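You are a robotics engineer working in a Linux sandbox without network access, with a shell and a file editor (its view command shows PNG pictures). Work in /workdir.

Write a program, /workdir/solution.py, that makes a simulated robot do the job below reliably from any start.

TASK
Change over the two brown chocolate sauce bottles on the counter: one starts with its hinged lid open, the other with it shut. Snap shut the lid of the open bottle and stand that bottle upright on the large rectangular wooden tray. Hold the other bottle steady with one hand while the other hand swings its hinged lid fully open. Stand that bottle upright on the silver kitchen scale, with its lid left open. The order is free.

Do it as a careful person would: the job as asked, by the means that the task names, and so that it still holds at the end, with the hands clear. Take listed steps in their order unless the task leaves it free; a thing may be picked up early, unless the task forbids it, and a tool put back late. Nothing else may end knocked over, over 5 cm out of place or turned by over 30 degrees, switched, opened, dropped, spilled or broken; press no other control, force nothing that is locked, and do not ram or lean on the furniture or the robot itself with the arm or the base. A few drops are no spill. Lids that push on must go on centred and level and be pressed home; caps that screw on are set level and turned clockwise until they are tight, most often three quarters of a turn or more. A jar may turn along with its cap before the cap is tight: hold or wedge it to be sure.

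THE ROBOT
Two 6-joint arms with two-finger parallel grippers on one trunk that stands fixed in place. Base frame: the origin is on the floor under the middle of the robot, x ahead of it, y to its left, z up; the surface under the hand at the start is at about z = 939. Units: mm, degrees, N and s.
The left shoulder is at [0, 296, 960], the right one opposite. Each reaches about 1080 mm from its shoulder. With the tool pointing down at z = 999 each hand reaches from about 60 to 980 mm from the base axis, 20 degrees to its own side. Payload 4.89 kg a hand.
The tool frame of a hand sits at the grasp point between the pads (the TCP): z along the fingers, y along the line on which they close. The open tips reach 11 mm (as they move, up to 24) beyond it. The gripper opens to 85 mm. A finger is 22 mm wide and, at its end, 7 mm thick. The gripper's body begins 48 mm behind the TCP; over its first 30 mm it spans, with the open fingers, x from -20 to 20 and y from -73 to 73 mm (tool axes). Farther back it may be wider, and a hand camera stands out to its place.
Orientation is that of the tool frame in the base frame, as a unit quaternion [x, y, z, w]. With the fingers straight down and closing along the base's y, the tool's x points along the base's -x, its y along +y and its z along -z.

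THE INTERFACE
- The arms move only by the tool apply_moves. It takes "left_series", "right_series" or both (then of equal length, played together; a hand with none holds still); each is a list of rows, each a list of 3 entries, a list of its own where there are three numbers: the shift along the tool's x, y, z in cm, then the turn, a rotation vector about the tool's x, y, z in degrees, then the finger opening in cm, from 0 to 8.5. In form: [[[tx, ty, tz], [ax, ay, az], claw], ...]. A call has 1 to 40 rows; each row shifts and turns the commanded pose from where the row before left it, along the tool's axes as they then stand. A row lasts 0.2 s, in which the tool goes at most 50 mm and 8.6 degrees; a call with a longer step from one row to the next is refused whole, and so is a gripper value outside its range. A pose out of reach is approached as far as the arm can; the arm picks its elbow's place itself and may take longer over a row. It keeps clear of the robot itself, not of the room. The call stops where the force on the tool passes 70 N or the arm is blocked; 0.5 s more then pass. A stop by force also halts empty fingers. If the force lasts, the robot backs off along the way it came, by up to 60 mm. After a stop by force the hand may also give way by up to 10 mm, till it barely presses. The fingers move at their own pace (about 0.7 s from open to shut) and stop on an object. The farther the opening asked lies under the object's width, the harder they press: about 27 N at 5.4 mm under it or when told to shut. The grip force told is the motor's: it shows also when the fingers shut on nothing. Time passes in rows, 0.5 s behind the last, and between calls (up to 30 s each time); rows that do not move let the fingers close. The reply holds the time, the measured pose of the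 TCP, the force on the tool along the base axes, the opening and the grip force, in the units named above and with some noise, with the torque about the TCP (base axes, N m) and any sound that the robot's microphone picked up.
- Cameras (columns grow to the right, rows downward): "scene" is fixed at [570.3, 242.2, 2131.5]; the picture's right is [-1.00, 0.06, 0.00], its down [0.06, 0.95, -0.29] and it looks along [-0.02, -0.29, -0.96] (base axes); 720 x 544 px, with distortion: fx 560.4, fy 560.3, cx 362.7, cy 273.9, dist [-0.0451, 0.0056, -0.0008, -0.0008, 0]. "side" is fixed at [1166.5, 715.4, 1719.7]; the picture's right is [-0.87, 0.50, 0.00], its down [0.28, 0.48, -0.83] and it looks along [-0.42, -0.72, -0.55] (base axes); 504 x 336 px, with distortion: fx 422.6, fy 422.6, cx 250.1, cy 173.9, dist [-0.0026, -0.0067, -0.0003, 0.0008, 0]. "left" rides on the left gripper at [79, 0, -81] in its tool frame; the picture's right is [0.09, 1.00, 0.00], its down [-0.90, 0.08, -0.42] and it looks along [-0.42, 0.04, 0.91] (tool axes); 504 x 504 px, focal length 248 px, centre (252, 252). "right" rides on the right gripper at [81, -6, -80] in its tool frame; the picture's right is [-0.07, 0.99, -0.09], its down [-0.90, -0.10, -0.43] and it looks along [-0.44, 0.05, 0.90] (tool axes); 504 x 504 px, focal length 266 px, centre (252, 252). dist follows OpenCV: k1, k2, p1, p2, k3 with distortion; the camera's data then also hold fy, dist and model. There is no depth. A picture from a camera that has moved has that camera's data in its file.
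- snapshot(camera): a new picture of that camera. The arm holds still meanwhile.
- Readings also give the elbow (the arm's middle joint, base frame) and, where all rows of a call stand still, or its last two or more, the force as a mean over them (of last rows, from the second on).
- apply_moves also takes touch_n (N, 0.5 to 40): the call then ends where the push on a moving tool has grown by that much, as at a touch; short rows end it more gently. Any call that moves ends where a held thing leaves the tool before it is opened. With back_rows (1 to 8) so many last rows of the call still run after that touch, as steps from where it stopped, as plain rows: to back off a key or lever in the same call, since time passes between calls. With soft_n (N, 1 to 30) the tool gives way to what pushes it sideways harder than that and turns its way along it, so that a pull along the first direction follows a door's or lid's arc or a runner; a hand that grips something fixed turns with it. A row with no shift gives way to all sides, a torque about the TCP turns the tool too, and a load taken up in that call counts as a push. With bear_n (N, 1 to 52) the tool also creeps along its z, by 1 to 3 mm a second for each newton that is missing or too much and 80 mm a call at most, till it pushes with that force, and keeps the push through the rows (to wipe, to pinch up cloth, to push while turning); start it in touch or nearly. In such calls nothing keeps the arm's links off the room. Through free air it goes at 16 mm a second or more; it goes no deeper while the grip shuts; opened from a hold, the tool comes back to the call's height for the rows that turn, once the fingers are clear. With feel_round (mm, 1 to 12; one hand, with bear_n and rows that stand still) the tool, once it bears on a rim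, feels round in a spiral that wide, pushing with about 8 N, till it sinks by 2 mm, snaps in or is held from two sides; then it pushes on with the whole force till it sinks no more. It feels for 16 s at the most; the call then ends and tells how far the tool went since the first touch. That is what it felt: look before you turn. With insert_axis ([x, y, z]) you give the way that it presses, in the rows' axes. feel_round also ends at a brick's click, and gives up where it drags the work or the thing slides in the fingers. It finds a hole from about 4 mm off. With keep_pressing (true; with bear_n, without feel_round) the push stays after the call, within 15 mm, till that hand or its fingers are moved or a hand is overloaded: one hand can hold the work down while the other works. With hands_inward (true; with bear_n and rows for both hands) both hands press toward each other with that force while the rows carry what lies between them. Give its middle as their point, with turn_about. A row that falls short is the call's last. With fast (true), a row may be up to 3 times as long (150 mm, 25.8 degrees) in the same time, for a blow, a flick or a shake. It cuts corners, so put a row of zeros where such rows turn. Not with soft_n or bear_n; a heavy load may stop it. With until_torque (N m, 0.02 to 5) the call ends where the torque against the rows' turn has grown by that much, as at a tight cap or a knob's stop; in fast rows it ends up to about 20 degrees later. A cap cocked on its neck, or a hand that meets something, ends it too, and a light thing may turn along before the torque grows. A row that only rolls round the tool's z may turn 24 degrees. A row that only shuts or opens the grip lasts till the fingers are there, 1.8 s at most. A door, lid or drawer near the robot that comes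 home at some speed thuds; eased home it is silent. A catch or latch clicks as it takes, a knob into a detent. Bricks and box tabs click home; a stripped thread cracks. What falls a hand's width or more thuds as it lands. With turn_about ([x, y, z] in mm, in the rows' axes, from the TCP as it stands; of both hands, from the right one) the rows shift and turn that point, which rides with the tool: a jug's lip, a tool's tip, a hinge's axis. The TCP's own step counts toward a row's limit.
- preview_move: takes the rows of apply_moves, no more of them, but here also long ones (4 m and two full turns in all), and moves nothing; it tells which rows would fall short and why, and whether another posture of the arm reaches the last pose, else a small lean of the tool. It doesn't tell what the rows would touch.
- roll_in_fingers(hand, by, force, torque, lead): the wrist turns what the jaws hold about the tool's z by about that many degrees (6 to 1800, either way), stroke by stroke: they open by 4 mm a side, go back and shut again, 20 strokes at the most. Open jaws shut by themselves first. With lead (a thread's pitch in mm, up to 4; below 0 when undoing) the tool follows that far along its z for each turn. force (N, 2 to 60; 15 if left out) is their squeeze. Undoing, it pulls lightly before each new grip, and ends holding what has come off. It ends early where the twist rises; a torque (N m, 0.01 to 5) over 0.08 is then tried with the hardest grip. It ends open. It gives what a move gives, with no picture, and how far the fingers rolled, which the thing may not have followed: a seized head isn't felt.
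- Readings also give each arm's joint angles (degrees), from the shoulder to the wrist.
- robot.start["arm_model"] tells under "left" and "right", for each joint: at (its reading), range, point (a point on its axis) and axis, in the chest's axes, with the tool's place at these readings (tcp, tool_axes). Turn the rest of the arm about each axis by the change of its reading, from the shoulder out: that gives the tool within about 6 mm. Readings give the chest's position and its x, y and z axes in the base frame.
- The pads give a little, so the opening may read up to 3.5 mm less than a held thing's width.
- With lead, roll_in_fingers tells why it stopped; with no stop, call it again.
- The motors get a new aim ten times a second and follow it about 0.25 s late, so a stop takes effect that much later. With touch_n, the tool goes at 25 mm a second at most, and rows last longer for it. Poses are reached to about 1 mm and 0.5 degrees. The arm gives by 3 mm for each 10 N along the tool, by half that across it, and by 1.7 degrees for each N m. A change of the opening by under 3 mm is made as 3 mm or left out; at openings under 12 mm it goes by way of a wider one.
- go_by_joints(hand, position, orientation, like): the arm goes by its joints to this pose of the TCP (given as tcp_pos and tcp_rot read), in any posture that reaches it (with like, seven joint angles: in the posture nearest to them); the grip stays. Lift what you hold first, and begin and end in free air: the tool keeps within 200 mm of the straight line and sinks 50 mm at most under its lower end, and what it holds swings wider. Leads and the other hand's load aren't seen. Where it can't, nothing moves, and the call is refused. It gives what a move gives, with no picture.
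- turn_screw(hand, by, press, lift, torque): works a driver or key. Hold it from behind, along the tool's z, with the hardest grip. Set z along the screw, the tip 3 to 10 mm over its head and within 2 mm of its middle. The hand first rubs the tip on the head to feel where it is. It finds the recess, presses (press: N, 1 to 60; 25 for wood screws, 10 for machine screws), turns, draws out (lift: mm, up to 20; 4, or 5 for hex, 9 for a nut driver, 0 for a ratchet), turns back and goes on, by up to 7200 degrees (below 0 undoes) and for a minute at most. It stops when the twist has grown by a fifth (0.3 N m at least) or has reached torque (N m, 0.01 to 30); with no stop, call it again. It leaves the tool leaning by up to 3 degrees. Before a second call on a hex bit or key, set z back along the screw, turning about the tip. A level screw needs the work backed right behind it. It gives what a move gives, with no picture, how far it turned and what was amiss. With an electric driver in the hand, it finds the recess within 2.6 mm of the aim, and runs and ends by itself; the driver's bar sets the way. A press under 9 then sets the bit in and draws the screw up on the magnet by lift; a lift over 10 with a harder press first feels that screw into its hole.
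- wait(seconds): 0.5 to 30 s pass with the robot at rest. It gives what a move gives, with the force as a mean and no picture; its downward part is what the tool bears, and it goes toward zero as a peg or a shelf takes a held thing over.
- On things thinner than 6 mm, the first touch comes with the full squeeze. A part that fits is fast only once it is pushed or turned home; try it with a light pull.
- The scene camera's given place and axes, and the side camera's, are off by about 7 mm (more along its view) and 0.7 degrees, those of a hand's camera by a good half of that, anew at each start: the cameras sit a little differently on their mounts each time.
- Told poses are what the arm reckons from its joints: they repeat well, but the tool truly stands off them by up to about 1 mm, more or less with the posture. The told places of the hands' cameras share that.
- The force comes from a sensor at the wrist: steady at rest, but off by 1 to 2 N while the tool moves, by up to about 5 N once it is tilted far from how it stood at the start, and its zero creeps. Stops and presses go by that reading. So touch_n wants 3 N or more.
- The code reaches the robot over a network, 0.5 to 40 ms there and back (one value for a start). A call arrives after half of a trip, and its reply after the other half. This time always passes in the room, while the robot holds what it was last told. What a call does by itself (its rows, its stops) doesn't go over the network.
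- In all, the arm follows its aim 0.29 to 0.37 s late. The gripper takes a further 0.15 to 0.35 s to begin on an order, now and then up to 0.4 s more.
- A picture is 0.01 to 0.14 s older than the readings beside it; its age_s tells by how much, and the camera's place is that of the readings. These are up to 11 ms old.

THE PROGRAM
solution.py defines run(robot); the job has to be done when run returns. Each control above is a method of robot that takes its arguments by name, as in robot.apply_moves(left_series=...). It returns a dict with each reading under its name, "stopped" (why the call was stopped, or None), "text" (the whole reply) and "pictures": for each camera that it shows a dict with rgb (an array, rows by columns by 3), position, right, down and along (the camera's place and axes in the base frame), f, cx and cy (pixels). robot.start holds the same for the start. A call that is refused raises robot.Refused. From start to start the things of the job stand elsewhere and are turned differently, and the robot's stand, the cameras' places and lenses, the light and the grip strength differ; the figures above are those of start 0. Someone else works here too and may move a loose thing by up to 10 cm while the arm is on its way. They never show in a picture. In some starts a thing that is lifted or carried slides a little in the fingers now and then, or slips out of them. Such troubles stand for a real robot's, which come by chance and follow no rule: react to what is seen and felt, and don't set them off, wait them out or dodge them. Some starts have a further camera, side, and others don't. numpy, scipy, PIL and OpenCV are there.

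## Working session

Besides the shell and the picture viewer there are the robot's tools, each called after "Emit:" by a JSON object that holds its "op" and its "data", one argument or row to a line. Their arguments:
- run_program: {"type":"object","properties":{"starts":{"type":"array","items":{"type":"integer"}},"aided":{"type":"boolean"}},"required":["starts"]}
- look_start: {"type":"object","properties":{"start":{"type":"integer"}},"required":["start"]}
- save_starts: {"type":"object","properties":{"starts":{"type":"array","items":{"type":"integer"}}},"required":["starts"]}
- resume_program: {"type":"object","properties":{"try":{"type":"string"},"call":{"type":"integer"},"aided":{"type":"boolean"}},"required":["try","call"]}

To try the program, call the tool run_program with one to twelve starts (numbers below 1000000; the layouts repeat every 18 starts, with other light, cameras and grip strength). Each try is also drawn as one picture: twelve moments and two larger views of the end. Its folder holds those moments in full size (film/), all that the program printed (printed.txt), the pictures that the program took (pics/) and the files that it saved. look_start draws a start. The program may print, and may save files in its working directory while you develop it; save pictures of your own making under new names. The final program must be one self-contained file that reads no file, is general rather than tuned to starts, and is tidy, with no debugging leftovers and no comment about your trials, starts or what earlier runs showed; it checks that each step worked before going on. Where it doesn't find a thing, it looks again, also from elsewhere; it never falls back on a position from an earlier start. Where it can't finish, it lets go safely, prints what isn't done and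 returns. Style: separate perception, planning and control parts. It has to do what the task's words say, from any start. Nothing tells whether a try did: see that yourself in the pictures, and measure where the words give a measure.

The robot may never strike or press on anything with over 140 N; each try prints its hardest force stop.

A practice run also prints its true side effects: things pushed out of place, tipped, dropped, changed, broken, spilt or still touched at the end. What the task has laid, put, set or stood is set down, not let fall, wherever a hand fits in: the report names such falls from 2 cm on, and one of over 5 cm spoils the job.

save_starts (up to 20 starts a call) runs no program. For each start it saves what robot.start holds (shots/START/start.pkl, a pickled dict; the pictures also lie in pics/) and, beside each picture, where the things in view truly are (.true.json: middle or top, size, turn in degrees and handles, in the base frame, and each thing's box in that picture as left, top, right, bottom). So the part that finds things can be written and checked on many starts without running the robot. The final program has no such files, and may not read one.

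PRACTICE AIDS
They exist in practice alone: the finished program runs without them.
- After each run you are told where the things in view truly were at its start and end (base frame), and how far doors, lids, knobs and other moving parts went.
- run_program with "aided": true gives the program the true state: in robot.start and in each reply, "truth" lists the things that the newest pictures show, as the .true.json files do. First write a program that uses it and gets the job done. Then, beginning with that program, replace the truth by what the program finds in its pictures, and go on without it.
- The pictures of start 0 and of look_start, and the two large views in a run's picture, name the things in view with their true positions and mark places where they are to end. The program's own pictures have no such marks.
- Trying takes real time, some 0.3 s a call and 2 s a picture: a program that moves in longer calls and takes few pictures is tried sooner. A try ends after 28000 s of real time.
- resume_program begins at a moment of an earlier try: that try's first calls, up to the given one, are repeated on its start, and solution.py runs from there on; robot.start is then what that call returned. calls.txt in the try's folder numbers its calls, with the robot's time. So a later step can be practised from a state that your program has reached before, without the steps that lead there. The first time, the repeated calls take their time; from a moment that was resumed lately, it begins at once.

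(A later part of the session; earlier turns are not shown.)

```bash
cd /workdir && ls . src dev runs | head -120 && wc -l src/*.py && cat src/a_geometry.py
```

```text
.:
dev
pics
runs
shots
solution.py
src
src_v1
start0
v

dev:
base.py
build.sh
carries.py
e1.py
e2.py
e3.py
e4.py
feat.py
lib.py
mont.py
moves.py
rect.py
show.py
tfit0.py
tik.py
tlab.py
tloc.py
trace.py
tri.py
tscene.py
tspot.py
tspot2.py
x1.py
x2.py

runs:
002_start1
003_start7
004_start7
005_start7
007_start7
008_start7
009_start0
009_start1
009_start2
009_start3
009_start4
009_start5
009_start6
009_start8
009_start9
010_start0
010_start2
010_start3
010_start5
011_start1

src:
a_geometry.py
b_scene.py
c_bottle.py
c_eyes.py
d_plan.py
e_arms.py
f_job.py
  132 src/a_geometry.py
  194 src/b_scene.py
  255 src/c_bottle.py
  104 src/c_eyes.py
  311 src/d_plan.py
  102 src/e_arms.py
  262 src/f_job.py
 1360 total
"""Change over two sauce bottles: shut one and stand it on the tray, open the other and stand it on the scale.

Each bottle is first turned by its cap to a pose that suits both arms. One hand then holds its body while the
other works the lid with shut fingertips, and the holding hand carries it to its goal.
Units are mm, degrees and N; places are in the robot's base frame.
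"""
from dataclasses import dataclass, replace

import cv2
import numpy as np
from scipy import ndimage
from scipy.spatial.transform import Rotation

# ======================================================================================================
# Geometry and the shapes of the things
# ======================================================================================================

HANDS = ("left", "right")
OTHER = {"left": "right", "right": "left"}
SIDE = {"left": 1.0, "right": -1.0}
UP = np.array([0.0, 0.0, 1.0])

ROUGH_COUNTER_Z = 939.0
TRAY_SIZE, TRAY_FLOOR, TRAY_SIDE, TRAY_RIM, TRAY_WALL = (460.0, 310.0), 12.0, 45.0, 62.0, 12.0
SCALE_SIZE, SCALE_TOP, PAN_OFFSET = (220.0, 170.0), 18.0, 18.0

# A bottle's frame has its origin under its foot, x from the hinge to the tab and z along its neck.
BODY_DEPTH, BODY_WIDTH = 46.0, 72.0
CAP_RADIUS, CAP_BOTTOM, CAP_TOP = 17.75, 153.5, 166.3
HINGE = np.array([-18.7, 0.0, 167.5])
LID_TOP, TAB_END, TAB_WIDTH, TAB_LEVELS = 175.3, 22.0, 13.0, (169.0, 171.0)
LID_OPEN = 150.0
LABEL_LEVELS, LABEL_WIDTH = (18.0, 78.0), 57.0
BODY_SECTIONS = (  # height, half depth, half width, squareness
    (0.0, 19.0, 32.0, 3.0), (6.0, 23.0, 36.0, 3.0), (100.0, 23.0, 36.0, 3.0), (112.0, 21.5, 32.5, 2.8),
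    (128.0, 18.0, 24.5, 2.4), (153.5, 15.5, 15.5, 2.0))


def wrap(angle):
    return (angle + 180.0) % 360.0 - 180.0


def heading(azimuth):
    """The level unit vector at an azimuth (or at each of many)."""
    a = np.radians(azimuth)
    return np.stack([np.cos(a), np.sin(a), np.zeros_like(a)], axis=-1)


def azimuth_of(vector):
    vector = np.asarray(vector)
    return np.degrees(np.arctan2(vector[..., 1], vector[..., 0]))


def level_distance(a, b):
    return np.linalg.norm((np.asarray(a) - b)[..., :2], axis=-1)


def turn(axis, angle):
    """The matrix of a turn about the x (0), y (1) or z (2) axis."""
    c, s = np.cos(np.radians(angle)), np.sin(np.radians(angle))
    i, j = (axis + 1) % 3, (axis + 2) % 3
    matrix = np.eye(3)
    matrix[i, i], matrix[i, j], matrix[j, i], matrix[j, j] = c, -s, s, c
    return matrix


def tool_axes(azimuth, pitch=90.0):
    """Fingers pointing along an azimuth and `pitch` below the level, closing level, the camera under them."""
    return turn(2, azimuth) @ turn(1, 90.0 + pitch)


@dataclass(frozen=True, eq=False)
class Bottle:
    foot: np.ndarray
    axes: np.ndarray
    lid: float = 0.0
    size: float = 1.0

    @property
    def front(self):
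        """The azimuth from the hinge to the tab of the shut lid."""
        return float(azimuth_of(self.axes[:, 0]))

    @property
    def upright(self):
        return self.axes[2, 2] > np.cos(np.radians(15.0))

    def at(self, height):
        return self.foot + self.axes[:, 2] * height * self.size

    def place(self, points, on_lid=False):
        """Base-frame places of points given in the frame of the shut bottle."""
        swung = (points - HINGE) @ turn(1, -self.lid).T + HINGE
        return self.foot + self.size * np.where(np.asarray(on_lid)[..., None], swung, points) @ self.axes.T


@dataclass(frozen=True, eq=False)
class Rectangle:
    centre: np.ndarray
    yaw: float
    size: tuple

    def depth_of(self, points):
        """How far points lie inside the outline (negative outside)."""
        local = np.abs((points - self.centre) @ turn(2, self.yaw))
        return np.minimum(self.size[0] / 2 - local[..., 0], self.size[1] / 2 - local[..., 1])


class Grid:
    """A level grid over a part of the counter; rows go along x, columns along y."""

    def __init__(self, low, high, cell):
        self.low, self.cell = np.array(low[:2], float), cell
        x, y = np.meshgrid(np.arange(low[0], high[0], cell), np.arange(low[1], high[1], cell), indexing="ij")
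        self.points = np.stack([x, y, np.zeros_like(x)], axis=-1)
        self.shape = x.shape

    @classmethod
    def around(cls, centre, reach, cell):
        return cls(centre - reach, centre + reach, cell)

    def read(self, values, points):
        index = np.rint((points[..., :2] - self.low) / self.cell).astype(int)
        return values[np.clip(index[..., 0], 0, self.shape[0] - 1), np.clip(index[..., 1], 0, self.shape[1] - 1)]

    def distance_to(self, mask):
        return ndimage.distance_transform_edt(~mask) * self.cell if mask.any() else np.full(self.shape, 1e4)


ROOM = Grid((250.0, -850.0), (1450.0, 850.0), 3.0)
```

```bash
cd /workdir && cat src/b_scene.py src/c_bottle.py
```

```text
# ======================================================================================================
# Perception: pictures, the tray, the scale and the free counter
# ======================================================================================================

def ramp(value, low, high):
    return np.clip((value - low) / (high - low), 0.0, 1.0)


def disc(radius):
    width = 2 * int(round(radius)) + 1
    return cv2.getStructuringElement(cv2.MORPH_ELLIPSE, (width, width))


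def opened(mask, radius):
    return cv2.morphologyEx(mask.astype(np.uint8), cv2.MORPH_OPEN, disc(radius)) > 0


def largest_part(mask):
    labels, count = ndimage.label(mask)
    return labels == 1 + np.argmax(np.bincount(labels.ravel())[1:]) if count else mask


class Picture:
    """A picture with its camera. Colours are kept as logarithms, relative to the counter's colour.

    `mount` corrects the camera's told place (mm) and axes (degrees), both in the camera's own axes.
    `hidden` holds spheres (x, y, z, radius) that stand for the parts of the robot.
    `counter_colours` collects the counter's colour in each picture of this camera; their median is used.
    """

    def __init__(self, data, counter_z, mount, hidden, counter_colours):
        self.position = np.array(data["position"], float)
        self.axes = np.column_stack([data["right"], data["down"], data["along"]])
        self.focal = np.array([data["f"], data.get("fy", data["f"])], float)
        self.centre = np.array([data["cx"], data["cy"]], float) - 0.5
        self.distortion = data.get("dist")
        self.mount = mount
        rgb = cv2.GaussianBlur(np.asarray(data["rgb"], np.float32), (0, 0), 0.8)
        self.shape = rgb.shape[:2]
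        self.seen = self._unhidden(hidden)
        self.colour = np.log(rgb + 8.0)
        counter_colours.append(self._counter_colour(counter_z))
        self.colour -= np.median(counter_colours, axis=0)
        self.light = self.colour[..., 1].copy()
        self.red = self.colour[..., 0] - self.light
        self.yellow = self.light - self.colour[..., 2]

    def project(self, points, mount=None):
        mount = self.mount if mount is None else mount
        local = (points - self.position) @ self.axes - mount[:3]
        a, b, c = np.radians(mount[3:])
        local = local @ np.array([[1.0, -c, b], [c, 1.0, -a], [-b, a, 1.0]])
        flat = np.clip(local[..., :2] / np.maximum(local[..., 2:], 1.0), -3.0, 3.0)
        if self.distortion is not None:
            k1, k2, p1, p2, k3 = self.distortion
            x, y = flat[..., 0], flat[..., 1]
            r2 = np.minimum(x * x + y * y, 1.3)
            gain = 1 + r2 * (k1 + r2 * (k2 + r2 * k3))
            flat = np.stack([x * gain + 2 * p1 * x * y + p2 * (r2 + 2 * x * x),
                             y * gain + 2 * p2 * x * y + p1 * (r2 + 2 * y * y)], axis=-1)
        return flat * self.focal + self.centre

    @staticmethod
    def at_pixels(layer, pixels):
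        """A layer's values at a two-dimensional array of pixels; zero outside the picture."""
        pixels = pixels.astype(np.float32)
        return cv2.remap(np.asarray(layer, np.float32), pixels[..., 0], pixels[..., 1], cv2.INTER_LINEAR)

    def plan(self, layer, grid, z):
        """A layer as it lies on the level plane at height z."""
        return self.at_pixels(layer, self.project(grid.points + UP * z))

    def _unhidden(self, spheres):
        seen = np.ones(self.shape, np.uint8)
        ring = heading(np.arange(0.0, 360.0, 30.0))[:, :2]
        for *centre, radius in spheres:
            ray = np.array(centre) - self.position
            if ray @ self.axes[:, 2] > radius:
                across = np.linalg.svd(ray[None])[2][1:]
                cv2.fillConvexPoly(seen, np.int32(self.project(centre + radius * ring @ across)), 0)
        return seen.astype(np.float32)

    def _counter_colour(self, counter_z):
        """The commonest colour of the bright surface ahead of the robot."""
        grid = Grid((460.0, -550.0), (900.0, 550.0), 8.0)
        samples = self.plan(self.colour, grid, counter_z)[self.plan(self.seen, grid, counter_z) > 0.99]
        if len(samples) < 100:
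            samples = self.colour[::8, ::8].reshape(-1, 3)
        red = samples[:, 0] - samples[:, 1]
        samples = samples[red < np.percentile(red, 20) + 0.1]
        samples = samples[samples[:, 1] >= np.percentile(samples[:, 1], 30)]
        return np.median(samples, axis=0)


def best_rectangle(layer, seen, grid, size, allowed, contrast):
    """The rectangle of about this size whose four sides best follow edges of a plan view, and its score (0 to 1)."""
    layer = cv2.GaussianBlur(layer, (0, 0), 0.7).reshape(*grid.shape, -1)
    along_x, along_y = np.gradient(layer, grid.cell, axis=(0, 1))
    seen = cv2.erode(np.uint8(seen > 0.99), disc(3)) > 0

    def edges_across(azimuth):
        c, s, _ = heading(azimuth)
        across = np.linalg.norm(along_x * c + along_y * s, axis=2)
        aslant = np.linalg.norm(along_y * c - along_x * s, axis=2)
        strength = np.maximum(across - 2.0 * aslant, 0.0)
        return np.where(seen, strength / (strength + contrast), 0.25).astype(np.float32)

    def score(yaw, gain, slack):
        product = np.ones(grid.shape, np.float32)
        for azimuth, span, length in ((yaw, size[0], size[1]), (yaw + 90.0, size[1], size[0])):
            reach = int(0.42 * length / grid.cell)
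            line = np.zeros((2 * reach + 1,) * 2, np.uint8)
            ends = np.int32(16 * (reach + np.outer([-1, 1], reach * heading(azimuth + 90.0)[1::-1])))
            cv2.line(line, tuple(map(int, ends[0])), tuple(map(int, ends[1])), 255, 1, cv2.LINE_AA, 4)
            sides = cv2.filter2D(cv2.dilate(edges_across(azimuth), disc(slack)), -1, np.float32(line / line.sum()))
            for row, column in np.outer([-1, 1], heading(azimuth)[:2] * gain * span / 2 / grid.cell):
                shift = np.float32([[1, 0, column], [0, 1, row]])
                product *= np.maximum(cv2.warpAffine(sides, shift, grid.shape[::-1]), 0.0)
        product = cv2.GaussianBlur(product, (0, 0), 1.0) * allowed
        best = np.unravel_index(np.argmax(product), grid.shape)
        return product[best] ** 0.25, Rectangle(grid.points[best], yaw, (size[0] * gain, size[1] * gain))

    def best_of(options):
        return max((score(*option) for option in options), key=lambda found: found[0])

    rough = best_of((yaw, 1.0, 2) for yaw in np.arange(0.0, 180.0, 4.0))[1]
    rough = best_of((rough.yaw + change, 1.0, 1) for change in np.arange(-3.0, 3.1))[1]
    quality, found = best_of((rough.yaw, gain, 1) for gain in (0.94, 0.96, 0.98, 1.0, 1.02, 1.04, 1.06))
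    return found, quality


def find_tray(picture, counter_z):
    z = counter_z + TRAY_SIDE
    warmth = picture.plan(picture.red + 0.5 * picture.yellow, ROOM, z)
    seen = picture.plan(picture.seen, ROOM, z)
    wood = opened((cv2.GaussianBlur(warmth, (0, 0), 2.0) > 0.13) & (seen > 0.99), 70.0 / ROOM.cell)
    if not wood.any():
        return None
    tray, quality = best_rectangle(warmth, seen, ROOM, TRAY_SIZE, wood, 0.01)
    inside = (tray.depth_of(ROOM.points) > 30.0) & (seen > 0.99)
    return tray if quality > 0.3 and (warmth[inside] > 0.1).mean() > 0.8 else None


def find_scale(picture, counter_z, tray, near=None):
    """The scale, its yaw pointing from the display to the pan."""
    z = counter_z + SCALE_TOP
    grid = ROOM if near is None else Grid.around(near, 290.0, 2.0)
    colour = picture.plan(np.dstack([picture.light, 2.0 * picture.red, 2.0 * picture.yellow]), grid, z)
    seen = picture.plan(picture.seen, grid, z)
    allowed = (seen > 0.99) & (tray.depth_of(grid.points) < -60.0) & (level_distance(grid.points, 0.0) < 1150.0)
    light = np.ascontiguousarray(colour[..., 0])
    black = ndimage.uniform_filter(np.float32((light < -1.2) & (seen > 0.99)), int(150.0 / grid.cell))
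    allowed &= (grid.points[..., 0] > 450.0) & (black < 0.08)
    scale, quality = best_rectangle(colour, seen, grid, SCALE_SIZE, allowed, 0.015)
    if quality < 0.35:
        return None
    marks = cv2.morphologyEx(light, cv2.MORPH_BLACKHAT, disc(14.0 / grid.cell)) * (seen > 0.99)
    lengthwise = (grid.points - scale.centre) @ heading(scale.yaw)
    face = scale.depth_of(grid.points) > 12.0
    if marks[face & (lengthwise > 60.0)].mean() > marks[face & (lengthwise < -60.0)].mean():
        scale = replace(scale, yaw=wrap(scale.yaw + 180.0))
    return scale


def find_counter(picture, counter_z):
    """The counter top: what lies behind the farthest long straight edge across the space close to the robot."""
    offsets, across = np.arange(280.0, 600.0, 3.0), np.arange(-550.0, 551.0, 5.0)
    slants = np.arange(-15.0, 15.1, 0.5)
    strength = np.zeros((len(slants), len(offsets)))
    for row, slant in zip(strength, slants):
        pixels = picture.project(offsets[:, None, None] * heading(slant) + across[:, None] * heading(slant + 90.0)
                                 + UP * counter_z)
        seen = ndimage.minimum_filter(picture.at_pixels(picture.seen, pixels), 7) > 0.99
        rise = ndimage.gaussian_filter(picture.at_pixels(picture.light, pixels), (1.0, 2.0), order=(1, 0))
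        for i in np.flatnonzero(seen.sum(axis=1) > 90):
            row[i] = np.percentile(rise[i, seen[i]], 30)
    best = strength.max(axis=0)
    peaks = np.flatnonzero((best == ndimage.maximum_filter(best, 9)) & (best > 0.012))
    if not len(peaks):
        return None
    slant = slants[np.argmax(strength[:, peaks[-1]])]
    return Rectangle(heading(slant) * (offsets[peaks[-1]] + 400.0), slant, (800.0, 1700.0))


def find_clutter(picture, counter_z):
    """A mask over the room's grid of all that doesn't look like bare counter."""
    red, yellow, light, seen = (cv2.GaussianBlur(picture.plan(layer, ROOM, counter_z), (0, 0), 1.0)
                                for layer in (picture.red, picture.yellow, picture.light, picture.seen))
    slope = np.hypot(*np.gradient(light, ROOM.cell))
    plain = (np.abs(red) < 0.08) & (np.abs(yellow) < 0.14) & (light > -0.6) & (slope < 0.012)
    shiny = (ndimage.minimum_filter(light, 5) > -0.2) & (red < 0.08)
    return opened(~plain & ~shiny & (seen > 0.99), 4)


# ======================================================================================================
# Perception: the bottles, by fitting their outline to pictures
# ======================================================================================================

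def section(height, half_depth, half_width, squareness=2.0):
    c, s, _ = heading(np.arange(0.0, 360.0, 11.25)).T
    radius = (np.abs(c) ** squareness + np.abs(s) ** squareness) ** (-1.0 / squareness)
    return np.column_stack([half_depth * radius * c, half_width * radius * s, np.full_like(c, height)])


def bottle_model():
    """The corners of the bottle's convex parts, which of them ride on the lid, and each part's share of them.

    The parts are the tab, the lid, the belly, two stages of the shoulder and the cap.
    """
    body = [section(*row) for row in BODY_SECTIONS]
    cap = [section(height, CAP_RADIUS, CAP_RADIUS) for height in (CAP_BOTTOM, CAP_TOP)]
    lid = [cap[1], section(LID_TOP - 1.2, CAP_RADIUS, CAP_RADIUS), section(LID_TOP, CAP_RADIUS - 1.2, CAP_RADIUS - 1.2)]
    tab = [[x, y * TAB_WIDTH / 2, z] for x in (CAP_RADIUS - 2.0, TAB_END) for y in (-1, 1) for z in TAB_LEVELS]
    parts = [np.vstack(part) for part in (tab, lid, body[:3], body[2:5], body[4:], cap)]
    ends = np.cumsum([0] + [len(part) for part in parts])
    return np.vstack(parts), np.arange(ends[-1]) < ends[2], [slice(a, b) for a, b in zip(ends, ends[1:])]


CORNERS, ON_LID, PARTS = bottle_model()


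class BottleView:
    """A picture with the layers that tell the bottles' dark red plastic from the counter, tray and robot."""

    def __init__(self, picture, tray, counter_z):
        self.picture, self.seen = picture, picture.seen.copy()
        r, g, b = np.moveaxis(np.exp(picture.colour), 2, 0)
        self.tone = r - 2.5 * g + 0.5 * b
        red, yellow = (cv2.GaussianBlur(layer, (0, 0), 1.0) for layer in (picture.red, picture.yellow))
        self.likeness = ramp(red, 0.04, 0.13) * ramp(-picture.light, 0.1, 0.35)
        box = [(x * (tray.size[0] / 2 + 15.0), y * (tray.size[1] / 2 + 15.0), counter_z + z)
               for x in (-1, 1) for y in (-1, 1) for z in (0.0, TRAY_RIM)]
        over_tray = np.zeros(picture.shape, np.uint8)
        corners = picture.project(tray.centre + np.array(box) @ turn(2, tray.yaw).T)
        cv2.fillConvexPoly(over_tray, cv2.convexHull(np.int32(corners)), 1)
        wood = (over_tray > 0) & (red > 0.1) & (picture.light > -1.1) & (picture.seen > 0)
        if wood.sum() > 3000:
            hue = red - yellow
            unlike = (np.median(picture.light[wood]) - picture.light) / 1.2 + (hue - np.median(hue[wood])) / 0.35
            self.likeness *= np.where(over_tray, ramp(unlike, 0.35, 0.75), 1.0)

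    def leave_out(self, bottle):
        """Take no more notice of the pixels that this other bottle covers."""
        self.seen *= 1 - cv2.dilate(silhouette(self.picture, bottle), disc(2))


def outlines(picture, bottle):
    """The pixels of all the model's corners and, for each part, the indices of those on its outline."""
    pixels = picture.project(bottle.place(CORNERS, ON_LID)).astype(np.float32)
    return pixels, [part.start + cv2.convexHull(pixels[part], returnPoints=False)[:, 0] for part in PARTS]


def silhouette(picture, bottle, part_count=len(PARTS)):
    pixels, hulls = outlines(picture, bottle)
    mask = np.zeros(picture.shape, np.uint8)
    for hull in hulls[:part_count]:
        cv2.fillConvexPoly(mask, np.int32(np.rint(pixels[hull])), 1)
    return mask


def agreement(views, bottle):
    """How much the pixels that the bottle would cover speak for it, and how many they are.

    Pixels of another colour count less against the lid and the belly, which gleam or carry labels.
    """
    total = area = 0.0
    for view in views:
        pixels, hulls = outlines(view.picture, bottle)
        left, top = np.clip(pixels.min(axis=0), 0, view.picture.shape[::-1]).astype(int)
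        right, bottom = np.clip(pixels.max(axis=0) + 2, 0, view.picture.shape[::-1]).astype(int)
        if right > left and bottom > top:
            against = np.zeros((bottom - top, right - left), np.float32)
            for hull, weight in zip(hulls, (0.4, 0.4, 0.4, 1.0, 1.0, 0.7)):
                cv2.fillConvexPoly(against, np.int32(8 * (pixels[hull] - (left, top))), weight, cv2.LINE_8, 3)
            seen, likeness = view.seen[top:bottom, left:right] * (against > 0), view.likeness[top:bottom, left:right]
            total += np.sum(seen * (likeness - against * (1.0 - likeness)))
            area += seen.sum()
    return total, area


def nudged(bottle, change):
    """The bottle shifted by change[:3], turned about its middle by change[3:6], with its lid and size changed."""
    spin = turn(0, change[3]) @ turn(1, change[4]) @ turn(2, change[5])
    middle = bottle.at(80.0)
    return Bottle(middle + spin @ (bottle.foot - middle) + change[:3], spin @ bottle.axes,
                  bottle.lid + change[6], bottle.size + change[7])


def climb(views, bottle, steps=(8.0, 4.0, 2.0)):
    """Improve a bottle's level place, turn and lid angle by trial steps; gives its votes and the bottle."""
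    best = agreement(views, bottle)[0]
    for step in steps:
        changes = [sign * step * gain * np.eye(8)[index]
                   for index, gain in ((0, 1.0), (1, 1.0), (5, 1.5), (6, 2.0)) for sign in (-1, 1)]
        for _ in range(6):
            before = best
            for change in changes:
                trial = nudged(bottle, change)
                votes = agreement(views, trial)[0] if 0.0 <= trial.lid <= LID_OPEN else -np.inf
                if votes > best:
                    best, bottle = votes, trial
            if best == before:
                break
    return best, bottle


def standing_places(views, feet):
    """For each of a grid of places, how much (-1 to 1) it looks as if a bottle stood there."""
    feet_in_rows = feet.reshape(feet.shape[0], -1, 1, 3)

    def likeness_at(offsets):
        total = weight = 0.0
        for view in views:
            pixels = view.picture.project(feet_in_rows + offsets).reshape(feet.shape[0], -1, 2)
            total = total + view.picture.at_pixels(view.likeness * view.seen, pixels)
            weight = weight + view.picture.at_pixels(view.seen, pixels)
        total, weight = (layer.reshape(*feet.shape[:2], -1).sum(axis=2) for layer in (total, weight))
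        return total / np.maximum(weight, 0.6 * len(offsets))

    inside = np.vstack([section(height, 10.0, 10.0)[::8] for height in (10.0, 50.0, 90.0, 115.0, 140.0, 165.0)])
    return likeness_at(inside) - 0.8 * likeness_at(section(125.0, 62.0, 62.0)[::2])


def find_standing(views, feet, size):
    """The upright bottle that best explains the pictures, at or near one of a grid of places."""
    votes = standing_places(views, feet)
    foot = feet[np.unravel_index(np.argmax(cv2.GaussianBlur(votes, (0, 0), 1.0)), votes.shape)]
    trials = [Bottle(foot, turn(2, front), lid, size) for front in np.arange(0.0, 360.0, 20.0)
              for lid in (10.0, 75.0, 140.0)]
    trials.sort(key=lambda bottle: -agreement(views, bottle)[0])
    trials = trials[:3] + [nudged(trials[0], 180.0 * np.eye(8)[5])]
    return max((climb(views, trial) for trial in trials), key=lambda found: found[0])[1]


def look_alikes(views, bottle):
    """The same body either way round, each with the best low lid and the best raised one."""
    for trial in (bottle, replace(bottle, axes=bottle.axes @ turn(2, 180.0))):
        for lids in (np.arange(0.0, 46.0, 9.0), np.arange(60.0, LID_OPEN + 1.0, 10.0)):
            yield max((replace(trial, lid=lid) for lid in lids), key=lambda option: agreement(views, option)[0])


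def label_votes(view, bottle):
    """How much (-1 to 1) the view shows the white label on the hinge's side and none on the other side."""
    _, half_depth, half_width, squareness = BODY_SECTIONS[1]
    rings = np.stack([section(height, half_depth, half_width, squareness)
                      for height in np.linspace(LABEL_LEVELS[0] + 6.0, LABEL_LEVELS[1] - 6.0, 9)])
    points = rings[:, np.abs(rings[0, :, 1]) < LABEL_WIDTH / 2 - 5.0]
    normals = np.sign(points) * np.abs(points / [half_depth, half_width, np.inf]) ** (squareness - 1.0)
    normals = (normals / [half_depth, half_width, 1.0]) @ bottle.axes.T
    picture, places = view.picture, bottle.place(points)
    rays, pixels = picture.position - places, picture.project(places)
    facing = np.sum(rays * normals, axis=2) / np.linalg.norm(rays, axis=2) / np.linalg.norm(normals, axis=2)
    covered = silhouette(picture, bottle) * view.seen > 0
    if not covered.any():
        return 0.0
    white = ramp(picture.at_pixels(picture.light, pixels) - np.percentile(picture.light[covered], 25), 0.85, 1.25)
    weights = ramp(facing, 0.18, 0.4) * picture.at_pixels(view.seen * (1 - silhouette(picture, bottle, 2)), pixels)
    return 2.0 * np.mean(weights * np.sign(points[..., 0]) * (1.0 - 2.0 * white))


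def edge_matches(view, bottle, reach):
    """Points on the model's outline, their outward normals in the picture, and the edges found along these."""
    pixels, hulls = outlines(view.picture, bottle)
    first, second, shares = [], [], []
    for hull in hulls:
        ring = np.append(hull, hull[0])
        run = np.append(0.0, np.cumsum(np.linalg.norm(np.diff(pixels[ring], axis=0), axis=1)))
        stations = np.interp(np.arange(0.7, run[-1], 2.5), run, np.arange(len(ring)))
        index = np.minimum(stations.astype(int), len(hull) - 1)
        first, second, shares = first + [ring[index]], second + [ring[index + 1]], shares + [stations - index]
    first, second, shares = np.concatenate(first), np.concatenate(second), np.concatenate(shares)[:, None]
    along = pixels[second] - pixels[first]
    spots = pixels[first] + shares * along
    normals = along[:, ::-1] * [1, -1] / np.maximum(np.linalg.norm(along, axis=1, keepdims=True), 1e-6)
    points = CORNERS[first] + shares * (CORNERS[second] - CORNERS[first])
    usable = ~((points[:, 0] < 0) & (np.abs(points[:, 1]) < LABEL_WIDTH / 2 + 6.0)
               & (points[:, 2] > LABEL_LEVELS[0] - 6.0) & (points[:, 2] < LABEL_LEVELS[1] + 6.0))
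    for hull in hulls:
        sides = np.roll(pixels[hull], -1, axis=0) - pixels[hull]
        beside = (spots + 1.5 * normals)[:, None] - pixels[hull]
        usable &= (sides[:, 0] * beside[..., 1] - sides[:, 1] * beside[..., 0]).min(axis=1) < 0
    steps = np.arange(-reach - 1.0, reach + 1.01, 0.5)
    lines = spots[:, None] + steps[:, None] * normals[:, None]
    usable &= view.picture.at_pixels(view.seen, lines).min(axis=1) > 0.99
    tone = view.picture.at_pixels(view.tone, lines)
    fall = np.maximum(tone[:, :-4] - tone[:, 4:], 0.0)
    steps = steps[2:-2]
    peak = steps[np.argmax(fall * np.exp(-0.5 * (steps / reach) ** 2), axis=1)]
    around = fall ** 3 * (np.abs(steps - peak[:, None]) <= 1.5) + 1e-12
    offsets = around @ steps / around.sum(axis=1)
    weights = ramp(fall.max(axis=1), 0.04, 0.15)
    return [array[usable] for array in
            (points, ON_LID[first], normals, spots + offsets[:, None] * normals, weights)]


def edge_support(view, bottle):
    """How many points of the bottle's outline lie on edges in the view, and how many are in sight."""
    points, on_lid, normals, edges, weights = edge_matches(view, bottle, 2.5)
    misses = np.sum(normals * (view.picture.project(bottle.place(points, on_lid)) - edges), axis=1)
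    return np.sum((np.abs(misses) < 1.6) & (weights > 0.2)), len(points)


def refine(views, bottle, spread, mount_spread=np.zeros(6), reaches=(8.0, 6.0, 4.0, 3.0, 2.5, 2.5)):
    """Fit the outline to the edges in pictures of one camera; gives the bottle and the camera's mount.

    `spread` and `mount_spread` tell how far each of the values (see `nudged` and `Picture`) may be off.
    """
    spreads, first_mount = np.append(spread, mount_spread), views[0].picture.mount
    free = np.diag(spreads)[spreads > 0]
    values = np.zeros(len(free))

    def unpack(values):
        change = values @ free
        return nudged(bottle, change[:8]), first_mount + change[8:]

    def misses(values, matches):
        trial, mount = unpack(values)
        return np.concatenate([np.sum(normals * (view.picture.project(trial.place(points, on_lid), mount) - edges), 1)
                               for view, (points, on_lid, normals, edges, _) in zip(views, matches)])

    for reach in reaches:
        trial, mount = unpack(values)
        remount(views, mount)
        matches = [edge_matches(view, trial, reach) for view in views]
        weights = np.concatenate([match[4] for match in matches])
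        for _ in range(3):
            miss = misses(values, matches)
            slopes = np.column_stack([(misses(values + 1e-3 * unit, matches) - miss) / 1e-3 for unit in np.eye(len(free))])
            weighted = slopes.T * weights / (1.0 + (miss / (0.4 * reach)) ** 2) / 2.0 ** 2
            values = values - np.linalg.solve(weighted @ slopes + np.eye(len(free)), weighted @ miss + values)
    remount(views, first_mount)
    trial, mount = unpack(values)
    return replace(trial, lid=float(np.clip(trial.lid, 0.0, LID_OPEN))), mount


def remount(views, mount):
    for view in views:
        view.picture.mount = mount


def fit_score(views, bottle):
    """How well edges and labels speak for a bottle; minus infinity unless every view bears it out."""
    hits, counts = np.array([edge_support(view, bottle) for view in views]).T
    votes, area = agreement(views, bottle)
    if hits.sum() < max(0.45 * counts.sum(), 25.0) or np.any(hits < 0.3 * counts - 5.0) or votes < 0.2 * area:
        return -np.inf
    return np.sum(2.0 * hits - counts) + 20.0 * sum(label_votes(view, bottle) for view in views)
```

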